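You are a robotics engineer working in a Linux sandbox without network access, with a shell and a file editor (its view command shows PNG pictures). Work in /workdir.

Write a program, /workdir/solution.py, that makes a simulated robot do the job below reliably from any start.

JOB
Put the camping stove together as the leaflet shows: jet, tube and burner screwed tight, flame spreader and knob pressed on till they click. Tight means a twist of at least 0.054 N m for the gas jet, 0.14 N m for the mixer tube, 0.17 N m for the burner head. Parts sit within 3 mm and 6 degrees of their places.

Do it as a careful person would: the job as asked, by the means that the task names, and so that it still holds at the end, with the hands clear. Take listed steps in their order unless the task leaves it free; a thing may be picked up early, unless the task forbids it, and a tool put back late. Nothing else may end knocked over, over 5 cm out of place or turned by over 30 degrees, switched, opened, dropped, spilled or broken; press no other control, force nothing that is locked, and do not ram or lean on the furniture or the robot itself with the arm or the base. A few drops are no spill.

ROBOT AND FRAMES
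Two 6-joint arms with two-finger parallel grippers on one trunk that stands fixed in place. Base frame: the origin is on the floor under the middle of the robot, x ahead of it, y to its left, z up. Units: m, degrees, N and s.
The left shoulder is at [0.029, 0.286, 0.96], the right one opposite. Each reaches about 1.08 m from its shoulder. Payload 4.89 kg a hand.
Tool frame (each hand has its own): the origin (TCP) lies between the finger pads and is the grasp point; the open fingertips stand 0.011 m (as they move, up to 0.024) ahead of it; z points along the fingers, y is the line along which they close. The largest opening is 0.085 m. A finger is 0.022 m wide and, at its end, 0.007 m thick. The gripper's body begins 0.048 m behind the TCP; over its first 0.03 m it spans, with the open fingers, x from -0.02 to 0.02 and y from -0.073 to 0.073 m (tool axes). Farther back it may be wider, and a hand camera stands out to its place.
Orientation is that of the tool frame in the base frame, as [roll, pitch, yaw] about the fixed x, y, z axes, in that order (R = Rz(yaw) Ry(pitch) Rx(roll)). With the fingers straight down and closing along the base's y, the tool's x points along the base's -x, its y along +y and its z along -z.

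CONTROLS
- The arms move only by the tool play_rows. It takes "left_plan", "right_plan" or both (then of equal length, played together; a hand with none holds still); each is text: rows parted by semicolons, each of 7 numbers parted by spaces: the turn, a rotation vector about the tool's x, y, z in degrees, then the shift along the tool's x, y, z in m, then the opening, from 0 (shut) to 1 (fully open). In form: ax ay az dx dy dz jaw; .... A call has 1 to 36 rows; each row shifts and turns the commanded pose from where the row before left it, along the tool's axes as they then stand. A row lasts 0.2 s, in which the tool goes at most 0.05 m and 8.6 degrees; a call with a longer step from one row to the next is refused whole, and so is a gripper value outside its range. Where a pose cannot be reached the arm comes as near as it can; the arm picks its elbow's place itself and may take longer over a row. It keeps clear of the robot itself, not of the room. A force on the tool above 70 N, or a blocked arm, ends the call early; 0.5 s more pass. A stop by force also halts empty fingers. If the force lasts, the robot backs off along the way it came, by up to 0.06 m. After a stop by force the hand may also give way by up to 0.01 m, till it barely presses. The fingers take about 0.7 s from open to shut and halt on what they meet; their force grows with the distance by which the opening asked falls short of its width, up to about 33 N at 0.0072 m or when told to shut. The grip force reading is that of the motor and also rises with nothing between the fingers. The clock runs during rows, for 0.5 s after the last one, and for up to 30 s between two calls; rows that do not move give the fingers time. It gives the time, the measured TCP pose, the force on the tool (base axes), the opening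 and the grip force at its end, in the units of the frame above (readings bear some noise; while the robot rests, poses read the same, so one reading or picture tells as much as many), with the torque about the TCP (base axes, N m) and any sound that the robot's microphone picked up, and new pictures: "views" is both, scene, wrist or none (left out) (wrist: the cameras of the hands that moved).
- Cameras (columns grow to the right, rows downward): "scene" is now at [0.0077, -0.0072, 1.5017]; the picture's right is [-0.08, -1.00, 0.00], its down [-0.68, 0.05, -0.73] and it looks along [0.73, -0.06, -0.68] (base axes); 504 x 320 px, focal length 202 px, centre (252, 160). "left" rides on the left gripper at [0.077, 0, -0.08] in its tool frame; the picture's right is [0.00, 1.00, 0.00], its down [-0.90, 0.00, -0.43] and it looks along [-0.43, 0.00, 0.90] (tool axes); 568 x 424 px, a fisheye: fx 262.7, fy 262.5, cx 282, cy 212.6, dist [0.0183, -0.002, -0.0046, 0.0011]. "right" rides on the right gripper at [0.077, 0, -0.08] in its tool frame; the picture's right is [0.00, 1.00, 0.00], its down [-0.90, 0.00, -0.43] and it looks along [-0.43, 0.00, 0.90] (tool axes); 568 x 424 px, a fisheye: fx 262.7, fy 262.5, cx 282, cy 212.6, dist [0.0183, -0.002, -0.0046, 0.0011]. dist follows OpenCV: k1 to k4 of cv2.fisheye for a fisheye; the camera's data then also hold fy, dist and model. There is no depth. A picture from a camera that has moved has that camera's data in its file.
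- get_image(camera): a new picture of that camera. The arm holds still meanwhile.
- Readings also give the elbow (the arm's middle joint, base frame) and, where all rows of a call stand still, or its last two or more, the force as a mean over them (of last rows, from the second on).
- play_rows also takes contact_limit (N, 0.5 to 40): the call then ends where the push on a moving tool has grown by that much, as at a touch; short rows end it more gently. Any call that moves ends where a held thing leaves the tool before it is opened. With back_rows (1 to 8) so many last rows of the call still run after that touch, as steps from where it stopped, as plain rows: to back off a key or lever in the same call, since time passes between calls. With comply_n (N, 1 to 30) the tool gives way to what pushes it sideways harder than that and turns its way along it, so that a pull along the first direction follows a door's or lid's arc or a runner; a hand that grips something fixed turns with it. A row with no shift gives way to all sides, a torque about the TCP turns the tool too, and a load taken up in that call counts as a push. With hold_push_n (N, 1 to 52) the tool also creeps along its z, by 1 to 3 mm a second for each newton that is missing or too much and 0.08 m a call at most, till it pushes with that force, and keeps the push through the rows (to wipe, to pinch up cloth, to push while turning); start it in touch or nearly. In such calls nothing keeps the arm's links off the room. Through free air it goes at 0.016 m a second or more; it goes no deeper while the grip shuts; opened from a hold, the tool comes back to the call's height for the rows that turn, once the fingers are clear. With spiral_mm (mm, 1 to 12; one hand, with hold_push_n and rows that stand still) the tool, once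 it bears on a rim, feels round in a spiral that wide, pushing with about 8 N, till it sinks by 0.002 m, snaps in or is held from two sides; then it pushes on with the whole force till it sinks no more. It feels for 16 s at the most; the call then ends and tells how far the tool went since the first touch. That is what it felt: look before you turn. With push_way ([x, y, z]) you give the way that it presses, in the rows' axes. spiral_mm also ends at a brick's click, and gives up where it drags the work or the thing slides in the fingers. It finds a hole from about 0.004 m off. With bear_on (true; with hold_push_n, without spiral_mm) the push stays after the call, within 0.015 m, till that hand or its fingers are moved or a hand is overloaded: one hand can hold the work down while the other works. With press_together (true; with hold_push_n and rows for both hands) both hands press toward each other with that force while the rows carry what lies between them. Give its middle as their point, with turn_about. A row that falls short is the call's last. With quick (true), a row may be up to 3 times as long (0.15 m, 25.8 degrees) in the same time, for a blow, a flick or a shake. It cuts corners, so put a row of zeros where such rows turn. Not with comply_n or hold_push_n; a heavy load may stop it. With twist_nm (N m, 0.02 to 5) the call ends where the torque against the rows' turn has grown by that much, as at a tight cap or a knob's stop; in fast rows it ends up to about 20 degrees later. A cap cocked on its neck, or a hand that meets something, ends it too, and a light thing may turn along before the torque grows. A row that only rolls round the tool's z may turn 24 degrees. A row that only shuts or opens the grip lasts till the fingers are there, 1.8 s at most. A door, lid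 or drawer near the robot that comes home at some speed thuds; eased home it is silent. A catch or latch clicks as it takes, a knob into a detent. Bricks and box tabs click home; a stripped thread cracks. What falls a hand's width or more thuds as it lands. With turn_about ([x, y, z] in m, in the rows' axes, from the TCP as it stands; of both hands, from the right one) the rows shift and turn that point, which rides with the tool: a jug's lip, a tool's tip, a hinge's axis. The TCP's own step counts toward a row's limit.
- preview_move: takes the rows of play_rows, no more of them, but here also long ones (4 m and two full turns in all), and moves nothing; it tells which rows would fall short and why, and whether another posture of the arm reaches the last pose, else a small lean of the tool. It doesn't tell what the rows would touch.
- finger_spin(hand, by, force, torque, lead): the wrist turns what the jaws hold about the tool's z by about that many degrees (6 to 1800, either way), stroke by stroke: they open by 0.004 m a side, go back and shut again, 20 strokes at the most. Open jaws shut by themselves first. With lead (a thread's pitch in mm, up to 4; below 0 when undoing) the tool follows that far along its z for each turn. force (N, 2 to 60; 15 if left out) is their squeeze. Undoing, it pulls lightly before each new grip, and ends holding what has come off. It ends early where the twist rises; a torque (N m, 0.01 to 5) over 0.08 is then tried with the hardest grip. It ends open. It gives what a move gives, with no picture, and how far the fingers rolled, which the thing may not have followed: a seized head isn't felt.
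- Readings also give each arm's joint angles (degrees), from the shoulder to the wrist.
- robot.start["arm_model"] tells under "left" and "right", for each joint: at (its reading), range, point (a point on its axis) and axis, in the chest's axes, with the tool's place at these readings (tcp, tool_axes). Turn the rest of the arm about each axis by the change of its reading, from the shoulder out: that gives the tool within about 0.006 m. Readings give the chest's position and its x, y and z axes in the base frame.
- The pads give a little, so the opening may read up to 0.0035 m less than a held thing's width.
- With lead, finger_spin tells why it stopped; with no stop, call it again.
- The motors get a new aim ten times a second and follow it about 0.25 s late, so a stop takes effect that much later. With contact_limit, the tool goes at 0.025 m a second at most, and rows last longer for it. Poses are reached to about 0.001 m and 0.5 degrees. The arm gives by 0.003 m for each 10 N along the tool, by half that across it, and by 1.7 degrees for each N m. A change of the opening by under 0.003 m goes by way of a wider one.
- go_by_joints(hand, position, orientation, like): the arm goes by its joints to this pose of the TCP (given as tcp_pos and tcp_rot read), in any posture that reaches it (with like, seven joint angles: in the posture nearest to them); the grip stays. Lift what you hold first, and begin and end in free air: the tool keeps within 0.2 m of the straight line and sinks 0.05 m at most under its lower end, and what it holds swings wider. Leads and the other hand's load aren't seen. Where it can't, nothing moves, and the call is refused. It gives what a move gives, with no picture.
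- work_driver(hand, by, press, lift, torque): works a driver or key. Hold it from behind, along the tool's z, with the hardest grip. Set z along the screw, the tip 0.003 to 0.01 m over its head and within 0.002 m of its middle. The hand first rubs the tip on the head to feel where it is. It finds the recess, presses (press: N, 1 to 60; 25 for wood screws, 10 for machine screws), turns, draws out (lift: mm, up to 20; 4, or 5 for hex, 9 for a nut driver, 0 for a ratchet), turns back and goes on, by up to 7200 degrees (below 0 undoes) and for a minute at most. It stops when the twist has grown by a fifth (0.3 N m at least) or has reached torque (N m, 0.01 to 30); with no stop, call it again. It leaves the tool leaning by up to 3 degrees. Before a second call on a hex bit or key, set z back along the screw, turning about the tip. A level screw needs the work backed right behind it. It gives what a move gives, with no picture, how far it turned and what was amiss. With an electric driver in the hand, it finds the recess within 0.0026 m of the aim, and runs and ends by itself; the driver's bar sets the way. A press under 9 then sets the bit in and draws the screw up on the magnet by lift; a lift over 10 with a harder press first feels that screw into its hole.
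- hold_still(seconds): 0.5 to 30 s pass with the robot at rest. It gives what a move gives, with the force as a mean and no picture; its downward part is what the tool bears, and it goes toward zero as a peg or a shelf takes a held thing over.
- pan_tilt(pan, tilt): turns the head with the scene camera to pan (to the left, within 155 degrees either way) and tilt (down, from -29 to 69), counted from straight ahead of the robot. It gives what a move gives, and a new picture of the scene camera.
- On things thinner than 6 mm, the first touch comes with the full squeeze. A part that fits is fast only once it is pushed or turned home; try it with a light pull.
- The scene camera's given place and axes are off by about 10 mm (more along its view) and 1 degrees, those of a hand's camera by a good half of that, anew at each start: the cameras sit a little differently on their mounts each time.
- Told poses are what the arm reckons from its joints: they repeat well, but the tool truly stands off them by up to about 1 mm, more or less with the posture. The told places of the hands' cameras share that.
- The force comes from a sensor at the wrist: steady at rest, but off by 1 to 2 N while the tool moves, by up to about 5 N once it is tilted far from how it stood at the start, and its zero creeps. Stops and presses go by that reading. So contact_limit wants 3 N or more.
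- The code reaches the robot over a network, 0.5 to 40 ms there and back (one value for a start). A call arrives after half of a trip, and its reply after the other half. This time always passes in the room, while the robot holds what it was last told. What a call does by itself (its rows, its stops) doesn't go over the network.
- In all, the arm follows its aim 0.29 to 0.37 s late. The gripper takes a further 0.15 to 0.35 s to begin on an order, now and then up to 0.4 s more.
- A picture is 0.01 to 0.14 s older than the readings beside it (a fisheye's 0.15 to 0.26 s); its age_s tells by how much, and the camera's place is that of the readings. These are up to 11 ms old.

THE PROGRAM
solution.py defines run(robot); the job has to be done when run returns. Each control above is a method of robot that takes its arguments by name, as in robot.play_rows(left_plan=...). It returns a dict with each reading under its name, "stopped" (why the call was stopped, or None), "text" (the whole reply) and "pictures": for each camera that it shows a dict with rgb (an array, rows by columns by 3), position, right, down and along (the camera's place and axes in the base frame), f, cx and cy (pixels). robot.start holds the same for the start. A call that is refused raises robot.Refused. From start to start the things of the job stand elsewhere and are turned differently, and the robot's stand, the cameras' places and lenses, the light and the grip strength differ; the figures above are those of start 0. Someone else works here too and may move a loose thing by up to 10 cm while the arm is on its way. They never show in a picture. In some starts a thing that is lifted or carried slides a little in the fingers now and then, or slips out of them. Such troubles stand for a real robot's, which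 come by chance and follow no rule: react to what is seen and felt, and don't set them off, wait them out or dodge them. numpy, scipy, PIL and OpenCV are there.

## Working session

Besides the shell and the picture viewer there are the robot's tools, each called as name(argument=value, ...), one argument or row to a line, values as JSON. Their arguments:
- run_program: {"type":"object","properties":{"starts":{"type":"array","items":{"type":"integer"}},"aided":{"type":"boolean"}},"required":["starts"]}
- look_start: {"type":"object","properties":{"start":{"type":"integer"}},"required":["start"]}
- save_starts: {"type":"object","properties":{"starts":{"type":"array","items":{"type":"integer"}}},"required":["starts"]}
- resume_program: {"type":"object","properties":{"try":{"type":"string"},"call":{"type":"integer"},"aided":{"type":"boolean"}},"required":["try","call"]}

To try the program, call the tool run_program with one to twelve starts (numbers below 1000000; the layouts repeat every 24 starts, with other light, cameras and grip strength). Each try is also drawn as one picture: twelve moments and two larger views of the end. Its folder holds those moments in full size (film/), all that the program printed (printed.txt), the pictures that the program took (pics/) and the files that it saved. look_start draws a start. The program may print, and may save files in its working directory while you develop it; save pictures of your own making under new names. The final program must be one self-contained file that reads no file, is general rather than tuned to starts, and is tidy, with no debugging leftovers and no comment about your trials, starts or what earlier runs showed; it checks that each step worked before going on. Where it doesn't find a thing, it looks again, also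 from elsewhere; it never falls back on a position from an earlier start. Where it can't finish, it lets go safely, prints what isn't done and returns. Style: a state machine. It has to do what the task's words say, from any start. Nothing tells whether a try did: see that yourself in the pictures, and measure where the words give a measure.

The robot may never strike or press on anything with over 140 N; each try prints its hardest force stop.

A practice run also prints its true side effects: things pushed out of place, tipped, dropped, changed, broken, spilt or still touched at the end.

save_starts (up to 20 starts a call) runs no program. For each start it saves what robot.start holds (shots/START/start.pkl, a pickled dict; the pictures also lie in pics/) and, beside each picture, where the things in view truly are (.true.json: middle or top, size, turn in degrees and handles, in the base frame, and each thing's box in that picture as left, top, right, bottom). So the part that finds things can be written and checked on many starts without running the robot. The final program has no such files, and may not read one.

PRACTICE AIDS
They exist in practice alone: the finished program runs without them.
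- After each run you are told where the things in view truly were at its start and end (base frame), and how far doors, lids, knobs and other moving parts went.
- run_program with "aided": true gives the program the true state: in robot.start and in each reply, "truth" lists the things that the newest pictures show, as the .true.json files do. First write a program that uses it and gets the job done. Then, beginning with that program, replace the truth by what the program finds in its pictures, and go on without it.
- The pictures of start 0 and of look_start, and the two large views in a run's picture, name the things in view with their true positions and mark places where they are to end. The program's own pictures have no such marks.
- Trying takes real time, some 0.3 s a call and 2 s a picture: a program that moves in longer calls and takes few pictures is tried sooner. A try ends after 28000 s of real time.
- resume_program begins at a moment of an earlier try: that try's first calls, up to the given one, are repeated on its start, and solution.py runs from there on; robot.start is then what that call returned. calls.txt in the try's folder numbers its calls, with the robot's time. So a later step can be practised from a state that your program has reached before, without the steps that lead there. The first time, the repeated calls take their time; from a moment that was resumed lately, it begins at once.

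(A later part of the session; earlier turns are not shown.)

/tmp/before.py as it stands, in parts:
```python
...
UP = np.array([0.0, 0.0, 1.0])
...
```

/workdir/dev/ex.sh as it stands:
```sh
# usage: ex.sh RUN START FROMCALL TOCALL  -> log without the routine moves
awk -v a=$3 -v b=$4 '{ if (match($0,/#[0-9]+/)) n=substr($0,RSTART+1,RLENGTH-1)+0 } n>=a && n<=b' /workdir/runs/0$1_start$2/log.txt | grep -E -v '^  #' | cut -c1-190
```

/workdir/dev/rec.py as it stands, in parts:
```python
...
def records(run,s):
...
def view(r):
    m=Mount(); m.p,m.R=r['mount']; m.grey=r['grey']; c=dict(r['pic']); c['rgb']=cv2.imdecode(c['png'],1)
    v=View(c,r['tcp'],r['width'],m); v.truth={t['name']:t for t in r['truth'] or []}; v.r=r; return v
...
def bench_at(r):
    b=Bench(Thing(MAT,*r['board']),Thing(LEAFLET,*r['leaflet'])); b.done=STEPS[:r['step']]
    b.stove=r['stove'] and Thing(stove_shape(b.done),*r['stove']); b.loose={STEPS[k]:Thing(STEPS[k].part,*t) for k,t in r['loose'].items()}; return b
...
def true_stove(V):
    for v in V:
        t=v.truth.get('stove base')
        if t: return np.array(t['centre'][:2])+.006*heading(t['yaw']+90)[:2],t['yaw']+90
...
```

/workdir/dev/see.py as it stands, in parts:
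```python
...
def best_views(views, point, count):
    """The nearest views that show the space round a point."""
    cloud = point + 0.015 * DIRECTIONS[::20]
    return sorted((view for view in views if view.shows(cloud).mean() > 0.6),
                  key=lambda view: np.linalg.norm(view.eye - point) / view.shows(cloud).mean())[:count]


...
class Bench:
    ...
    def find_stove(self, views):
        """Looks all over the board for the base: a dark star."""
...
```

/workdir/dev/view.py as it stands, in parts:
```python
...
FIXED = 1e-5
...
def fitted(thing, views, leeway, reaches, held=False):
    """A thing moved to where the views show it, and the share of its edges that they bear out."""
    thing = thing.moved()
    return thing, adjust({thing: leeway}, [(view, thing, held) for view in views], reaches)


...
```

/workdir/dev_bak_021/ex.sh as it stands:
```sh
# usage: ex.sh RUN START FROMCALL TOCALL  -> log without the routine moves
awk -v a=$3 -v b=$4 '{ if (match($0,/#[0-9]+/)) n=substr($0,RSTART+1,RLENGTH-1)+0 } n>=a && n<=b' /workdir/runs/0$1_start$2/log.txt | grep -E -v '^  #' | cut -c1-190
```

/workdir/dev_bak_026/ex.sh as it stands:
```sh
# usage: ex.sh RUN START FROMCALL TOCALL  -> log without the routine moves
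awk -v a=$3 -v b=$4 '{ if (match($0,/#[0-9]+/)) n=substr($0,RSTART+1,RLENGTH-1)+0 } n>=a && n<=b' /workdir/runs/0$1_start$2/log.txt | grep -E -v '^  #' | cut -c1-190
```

```bash
cd /workdir/dev; export OMP_NUM_THREADS=1 OPENBLAS_NUM_THREADS=1; cat > g7.py <<'E'
from rec import *
for s in map(int,sys.argv[1:]):
  R=records(29,s); G=[]
  for r in R:
    if r['state']=='survey':
        if G and len(G[-1])<12 and r['n']-G[-1][-1]['n']<8: G[-1].append(r)
        else: G.append([r])
  k=0
  for g in G:
    if len(g)<12: continue
    k+=1
    if not g[0]['board']: continue
    V=[view(r) for r in g]; b=bench_at(g[0]); ts=true_stove(V); before=b.stove
    near=best_views(V,before.p+.02*UP,6)
    f,sh=fitted(before,near,[.003,.003,.0004,FIXED,FIXED,.05],(3,2,2))
    try: b.find_stove(V); ok='ok'
    except Trouble: ok='FAIL'
    print(s,g[0]['n'],'step',g[0]['step'],'st',(k-1)%3,ok,'share at truth %.2f'%sh,'found',(b.stove.p[:2]-ts[0])*1000,'prior',(f.p[:2]-ts[0])*1000,'dist',np.array([np.linalg.norm(v.eye-before.p) for v in near]))
E
python g7.py 6 > /tmp/o6 & python g7.py 12 0 > /tmp/o12; wait; cat /tmp/o6 /tmp/o12 | cut -c1-170
```

```text
6 55 step 0 st 1 ok share at truth 0.36 found [-0.05 -0.03] prior [-0.01 -0.05] dist [0.3  0.32 0.36 0.37 0.46 0.47]
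6 104 step 0 st 2 ok share at truth 0.28 found [-0.2  -0.15] prior [-0.14 -0.22] dist [0.28 0.31 0.34 0.35 0.42 0.49]
6 196 step 1 st 0 FAIL share at truth 0.32 found [-20. 160.] prior [-0.41 -0.12] dist [0.27 0.28 0.3  0.3  0.33 0.33]
6 229 step 1 st 1 ok share at truth 0.06 found [-0.09 -0.19] prior [-19.94 160.29] dist [0.28 0.33 0.34 0.35 0.46]
6 298 step 2 st 2 FAIL share at truth 0.31 found [-16. 162.] prior [-0.22 -0.13] dist [0.28 0.31 0.34 0.35 0.42 0.49]
6 331 step 2 st 0 FAIL share at truth 0.05 found [-20. 160.] prior [-15.88 161.83] dist [0.27 0.28 0.3  0.3  0.31 0.32]
6 364 step 2 st 1 ok share at truth 0.06 found [ 0.03 -0.12] prior [-20.04 160.19] dist [0.28 0.33 0.34 0.36 0.46]
6 519 step 3 st 2 FAIL share at truth 0.31 found [-20. 160.] prior [-0.53 -0.32] dist [0.28 0.31 0.34 0.35 0.42 0.49]
6 552 step 3 st 0 FAIL share at truth 0.05 found [-18. 160.] prior [-20.44 160.45] dist [0.27 0.28 0.29 0.3  0.31 0.32]
6 585 step 3 st 1 ok share at truth 0.06 found [-0.46 -0.17] prior [-17.91 160.41] dist [0.28 0.33 0.34 0.36 0.46]
6 728 step 4 st 2 ok share at truth 0.30 found [-0.23 -0.69] prior [-0.26 -0.66] dist [0.28 0.31 0.34 0.35 0.43 0.49]
6 820 step 5 st 0 ok share at truth 0.29 found [-0.32 -0.67] prior [-0.45 -0.63] dist [0.27 0.28 0.3  0.3  0.32 0.33]
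6 884 step 6 st 1 ok share at truth 0.34 found [ 0.15 -0.34] prior [ 0.15 -0.39] dist [0.3  0.32 0.36 0.37 0.46 0.47]
6 1057 step 7 st 2 ok share at truth 0.28 found [ 0.09 -0.02] prior [ 0.06 -0.01] dist [0.28 0.31 0.34 0.35 0.43 0.49]
6 1147 step 8 st 0 ok share at truth 0.29 found [-0.3  0.1] prior [-0.27  0.11] dist [0.27 0.28 0.29 0.3  0.32 0.33]
6 1225 step 9 st 1 ok share at truth 0.31 found [ 0.5  -0.61] prior [ 0.44 -0.62] dist [0.3  0.32 0.36 0.37 0.46 0.47]
12 52 step 0 st 1 ok share at truth 0.39 found [-0.58 -0.42] prior [-0.64 -0.43] dist [0.31 0.33 0.35 0.38 0.38 0.47]
12 145 step 1 st 2 ok share at truth 0.39 found [-0.34  0.17] prior [-0.37  0.15] dist [0.29 0.33 0.33 0.35 0.36 0.43]
12 239 step 2 st 0 FAIL share at truth 0.38 found [ 32. 134.] prior [-0.61 -0.08] dist [0.27 0.28 0.31 0.31 0.31 0.31]
12 272 step 2 st 1 ok share at truth 0.06 found [-0.73 -0.38] prior [ 32.1  133.59] dist [0.31 0.32 0.37 0.42 0.42 0.58]
12 410 step 3 st 2 ok share at truth 0.38 found [-0.44 -0.28] prior [-0.48 -0.29] dist [0.29 0.33 0.33 0.35 0.36 0.44]
12 549 step 4 st 0 FAIL share at truth 0.36 found [76. 90.] prior [-0.55 -0.63] dist [0.27 0.28 0.31 0.31 0.31 0.31]
12 582 step 4 st 1 ok share at truth 0.05 found [-0.59 -0.81] prior [75.8  89.41] dist [0.34 0.34 0.41 0.41 0.47 0.57]
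12 675 step 5 st 2 ok share at truth 0.38 found [-0.6  -0.34] prior [-0.61 -0.33] dist [0.29 0.33 0.34 0.35 0.36 0.44]
12 730 step 5 st 0 FAIL share at truth 0.37 found [54. 58.] prior [-0.43 -0.65] dist [0.27 0.28 0.31 0.31 0.32 0.32]
12 763 step 5 st 1 ok share at truth 0.08 found [-0.55 -0.73] prior [54.21 58.45] dist [0.33 0.34 0.38 0.4  0.43 0.48]
12 852 step 6 st 2 ok share at truth 0.35 found [-0.46 -0.4 ] prior [-0.49 -0.38] dist [0.29 0.33 0.34 0.35 0.36 0.44]
12 966 step 7 st 0 ok share at truth 0.36 found [-0.22 -0.5 ] prior [-0.2 -0.5] dist [0.27 0.28 0.31 0.31 0.31 0.31]
12 1058 step 8 st 1 ok share at truth 0.33 found [-0.27 -0.86] prior [-0.22 -0.8 ] dist [0.31 0.34 0.34 0.38 0.38 0.47]
12 1138 step 9 st 2 ok share at truth 0.35 found [-0.06 -0.52] prior [-0.08 -0.49] dist [0.29 0.32 0.33 0.35 0.43 0.36]
0 51 step 0 st 1 ok share at truth 0.46 found [ 0.89 -0.57] prior [ 0.86 -0.58] dist [0.3  0.3  0.36 0.37 0.42 0.43]
0 142 step 1 st 2 ok share at truth 0.43 found [ 0.76 -0.2 ] prior [ 0.75 -0.28] dist [0.27 0.3  0.31 0.38 0.39 0.46]
0 214 step 2 st 0 FAIL share at truth 0.43 found [ 78. 124.] prior [ 0.83 -0.62] dist [0.28 0.28 0.29 0.34 0.35 0.35]
0 247 step 2 st 1 ok share at truth 0.09 found [ 1.01 -0.41] prior [ 77.38 124.6 ] dist [0.34 0.35 0.39 0.42 0.45 0.47]
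0 417 step 3 st 2 ok share at truth 0.43 found [ 0.68 -0.37] prior [ 0.68 -0.44] dist [0.27 0.3  0.31 0.38 0.39 0.45]
0 593 step 4 st 0 ok share at truth 0.41 found [ 0.98 -1.11] prior [ 0.97 -1.09] dist [0.27 0.28 0.29 0.34 0.35 0.35]
0 659 step 5 st 1 ok share at truth 0.41 found [ 1.1  -1.07] prior [ 1.06 -1.08] dist [0.3  0.3  0.36 0.37 0.42 0.44]
0 723 step 6 st 2 ok share at truth 0.40 found [ 0.99 -0.72] prior [ 1.01 -0.82] dist [0.27 0.3  0.31 0.38 0.39 0.46]
0 870 step 7 st 0 ok share at truth 0.41 found [0.82 0.05] prior [0.81 0.02] dist [0.28 0.28 0.29 0.34 0.35 0.36]
0 917 step 7 st 1 ok share at truth 0.41 found [0.84 0.07] prior [0.82 0.08] dist [0.3  0.3  0.36 0.37 0.42 0.44]
0 964 step 7 st 2 ok share at truth 0.41 found [0.81 0.18] prior [0.79 0.13] dist [0.27 0.3  0.31 0.38 0.39 0.46]
0 1011 step 7 st 0 ok share at truth 0.39 found [ 0.76 -0.04] prior [ 0.75 -0.06] dist [0.28 0.28 0.29 0.28 0.34 0.35]
0 1067 step 7 st 1 ok share at truth 0.42 found [ 0.87 -0.03] prior [ 0.85 -0.04] dist [0.3  0.3  0.36 0.37 0.42 0.44]
0 1114 step 7 st 2 ok share at truth 0.40 found [0.82 0.18] prior [0.78 0.09] dist [0.27 0.3  0.31 0.38 0.39 0.46]
0 1197 step 8 st 0 ok share at truth 0.41 found [ 0.79 -0.94] prior [ 0.77 -0.96] dist [0.28 0.28 0.29 0.34 0.35 0.36]
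0 1248 step 8 st 1 ok share at truth 0.41 found [ 1.11 -0.85] prior [ 1.06 -0.87] dist [0.3  0.31 0.36 0.37 0.42 0.44]
0 1295 step 8 st 2 ok share at truth 0.41 found [ 0.93 -0.73] prior [ 0.93 -0.73] dist [0.27 0.3  0.31 0.38 0.39 0.46]
0 1342 step 8 st 0 ok share at truth 0.40 found [ 0.88 -1.08] prior [ 0.88 -1.06] dist [0.28 0.28 0.29 0.34 0.35 0.35]
0 1389 step 8 st 1 ok share at truth 0.41 found [ 1.06 -0.97] prior [ 1.04 -0.99] dist [0.3  0.3  0.36 0.37 0.42 0.44]
0 1436 step 8 st 2 ok share at truth 0.40 found [ 0.92 -1.01] prior [ 0.97 -0.98] dist [0.27 0.3  0.31 0.38 0.39 0.46]
0 1483 step 8 st 0 ok share at truth 0.39 found [ 0.79 -1.14] prior [ 0.8  -1.22] dist [0.28 0.28 0.29 0.28 0.34 0.35]
0 1531 step 9 st 1 ok share at truth 0.40 found [ 0.95 -0.9 ] prior [ 0.94 -0.91] dist [0.3  0.3  0.36 0.37 0.42 0.44]
0 1581 step 9 st 2 ok share at truth 0.40 found [ 0.87 -0.91] prior [ 0.85 -0.92] dist [0.27 0.3  0.32 0.38 0.39 0.46]
```

```bash
cd /workdir/dev; echo; sh ex.sh 29 0 860 1195 | grep -v -E '^@(recover|choose)|stove \[|rough None' | cut -c1-175
```

```text
@insert #862 flame spreader right
  DROP flame spreader [ -4.42 -24.8  148.4 ]
TROUBLE insert fake drop
@survey #866 flame spreader right
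  found [ 825.96 -100.39  751.32] knob[ 942 -362  754]t37 ader[ 857 -235  753]t1
  seated False [[0.857, -0.235, 0.762], 180, [0.751, 0.773]]
  cpu 89
  plan rough right c4.2 tilt 1/0 roll -83/3 open 36/42 held [ 0.    0.   40.12] to 0
@inspect #903 flame spreader right
  refit False [ 857.97 -235.79  753.23] tilt 1 score 0.57 sh 0.26 ([0.857, -0.235, 0.762], 180)
TROUBLE inspect the flame spreader is no longer where it was
@survey #913 flame spreader right
  found [ 825.96 -100.39  751.32] knob[ 942 -362  754]t37 ader[ 858 -235  753]t2
  seated False [[0.857, -0.235, 0.762], 180, [0.751, 0.773]]
  cpu 99
  plan rough right c6.5 tilt 2/0 roll -82/3 open 34/42 held [ 0.    0.   38.62] to 0
@inspect #950 flame spreader right
  refit True [ 857.78 -235.72  762.27] tilt 180 score 0.55 sh 0.26 ([0.857, -0.235, 0.762], 180)
  plan None
TROUBLE inspect no way to take the flame spreader
  cpu 36
@survey #960 flame spreader right
  found [ 825.96 -100.39  751.32] knob[ 942 -362  754]t37 ader[ 857 -235  753]t1
  seated False [[0.857, -0.235, 0.762], 180, [0.751, 0.773]]
  cpu 81
  plan rough right c4.2 tilt 1/0 roll 93/3 open 36/42 held [-0.   -0.   40.12] to 0
@inspect #997 flame spreader right
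  refit True [ 857.72 -235.75  762.22] tilt 180 score 0.57 sh 0.25 ([0.857, -0.235, 0.762], 180)
  plan None
TROUBLE inspect no way to take the flame spreader
  cpu 35
@survey #1007 flame spreader right
  found [ 825.96 -100.39  751.32] knob[ 942 -362  753]t37 ader[ 857 -235  753]t1
  seated False [[0.857, -0.235, 0.762], 180, [0.751, 0.773]]
  cpu 98
  plan rough right c4.2 tilt 1/0 roll -83/3 open 36/42 held [ 0.    0.   40.12] to 0
@inspect #1044 flame spreader right
  refit True [ 857.63 -235.86  752.95] tilt 2 score 0.57 sh 0.32 ([0.857, -0.235, 0.762], 180)
  plan right c5.2 tilt 2/0 roll 93/3 open 34/42 held [-0.   -0.   35.62] to 0
@pick #1051 flame spreader right
  still False 0.18 shown 1.00
@inspect #1053 flame spreader right
  refit True [ 857.87 -235.75  762.13] tilt 180 score 0.54 sh 0.26 ([0.857, -0.235, 0.762], 180)
  plan None
TROUBLE inspect no way to take the flame spreader
  cpu 39
@survey #1063 flame spreader right
  found [ 825.96 -100.39  751.32] knob[ 942 -362  754]t38 ader[ 857 -235  753]t1
  seated False [[0.857, -0.235, 0.762], 180, [0.751, 0.773]]
  cpu 101
  plan rough right c4.2 tilt 1/0 roll -83/3 open 36/42 held [ 0.    0.   40.12] to 0
@inspect #1100 flame spreader right
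  refit True [ 857.98 -235.8   762.12] tilt 180 score 0.50 sh 0.24 ([0.857, -0.235, 0.762], 180)
  plan None
TROUBLE inspect no way to take the flame spreader
  cpu 36
@survey #1110 flame spreader right
  found [ 825.96 -100.39  751.32] knob[ 942 -362  754]t37 ader[ 857 -235  752]t2
  seated False [[0.857, -0.235, 0.762], 180, [0.751, 0.773]]
  cpu 70
  plan rough right c4.2 tilt 2/0 roll 93/3 open 36/42 held [-0.    0.   40.12] to 0
@inspect #1147 flame spreader right
  refit True [ 857.52 -236.01  753.22] tilt 2 score 0.55 sh 0.31 ([0.857, -0.235, 0.762], 180)
  plan right c6.0 tilt 2/0 roll -83/3 open 34/42 held [-3.    0.   36.62] to 0
@pick #1154 flame spreader right
  still True 0.49 shown 1.00
@insert #1160 flame spreader right
  LOWER flame spreader offset [0. 0. 0.] miss [ 0.11  0.25 -2.1 ] push [0.5 0.  0.4] aimed 3.0
@check #1169 flame spreader right
  seated True [[0.831, -0.099, 0.856], 180, [0.845, 0.867]]
@press #1176 flame spreader right
TROUBLE press the flame spreader does not click
@finish #1192 flame spreader right
TROUBLE LOST flame spreader {'name': 'flame spreader', 'centre': [0.833, -0.099, 0.856], 'size': [0.03, 0.03, 0.022], 'yaw': -123.0, 'tilt': 180, 'foot_top_z': [0.845, 0.867]}
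@survey #1193 valve knob right
```

```bash
cd /workdir/dev; for s in 15 18 21; do echo "== $s"; grep -E 'DROP|TROUBLE|^@survey' ../runs/029_start$s/log.txt | grep -v 'fake drop' | awk '/^@survey/{printf "%s ", $2; next} {print substr($0,1,90)}'; done; python sum.py 29 | grep -o -E '^029_start[0-9]+|[a-z]+:[0-9][0-9]pecks|[a-z]+:[6-9]pecks' | paste -s
```

```text
== 15
#2   DROP priming dish [-89.58   7.91  77.23]
#51   DROP wick ring [-78.04 201.08  60.9 ]
#140   DROP gas jet [ 0.16 -0.45 87.18]
#231 TROUBLE screw the gas jet binds before it is home
#285   DROP mixer tube [-30.01  57.46  91.37]
#403 TROUBLE inspect the mixer tube is no longer where it was
#450   DROP air collar [  0.02   0.47 119.79]
#588   DROP wind guard [  2.    43.16 118.08]
#652   DROP burner head [ -1.37   0.06 134.23]
#742   DROP flame spreader [ -0.08   0.33 148.33]
#922   DROP pot support [  39.26 -168.    139.42]
#1032 == 18
#2   DROP priming dish [-0.62 -0.23 77.47]
#52 TROUBLE insert right arm: stopped in row 12 (right hand): the held thing left the tool; th
#108   DROP wick ring [-63.55  76.34  73.51]
#199   DROP gas jet [-1.97 16.1  85.98]
#291   DROP mixer tube [ -0.93   0.74 109.86]
#597 TROUBLE screw the mixer tube does not get tight
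#1418   DROP air collar [ 36.51 302.68  50.64]
#1567   DROP wind guard [ -0.98   0.6  119.59]
#1654   DROP burner head [-168.27 -189.01   54.22]
#1746   DROP flame spreader [ -30.03 -209.82   70.48]
#1952   DROP valve knob [  56.59 -229.8   153.6 ]
#2045 TROUBLE inspect the pot support is no longer where it was
#2127 == 21
#2   DROP priming dish [-45.83 114.45  63.5 ]
#52   DROP wick ring [-8.    2.79 81.81]
#144 TROUBLE inspect no way to take the gas jet
#227 TROUBLE inspect no way to take the gas jet
#267 TROUBLE inspect no way to take the gas jet
#307   DROP gas jet [-101.74   93.93   64.65]
#358   DROP mixer tube [ 16.12 180.97  77.57]
#503 TROUBLE screw the mixer tube is not in the hand
#848   DROP air collar [  0.61   0.03 115.31]
#1050   DROP wind guard [  0.38   1.33 120.71]
#1118   DROP burner head [  1.27   0.84 130.47]
#1182   DROP flame spreader [  0.95   1.02 141.08]
#1326 TROUBLE press the flame spreader does not click
#1431 TROUBLE press the flame spreader does not click
#1489 TROUBLE press the flame spreader does not click
#1549 TROUBLE press the flame spreader does not click
#1609 TROUBLE press the flame spreader does not click
#1669 TROUBLE press the flame spreader does not click
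TROUBLE LOST flame spreader {'name': 'flame spreader', 'centre': [0.77, -0.032, 0.856], 's
#1730   DROP valve knob [-77.91   1.08  75.29]
#1780   DROP pot support [ 59.55  -0.99 152.76]
#1864   DROP pot support [-28.68  51.21 211.65]
#1926 029_start0	029_start12	029_start15	029_start18	029_start21	029_start6
```

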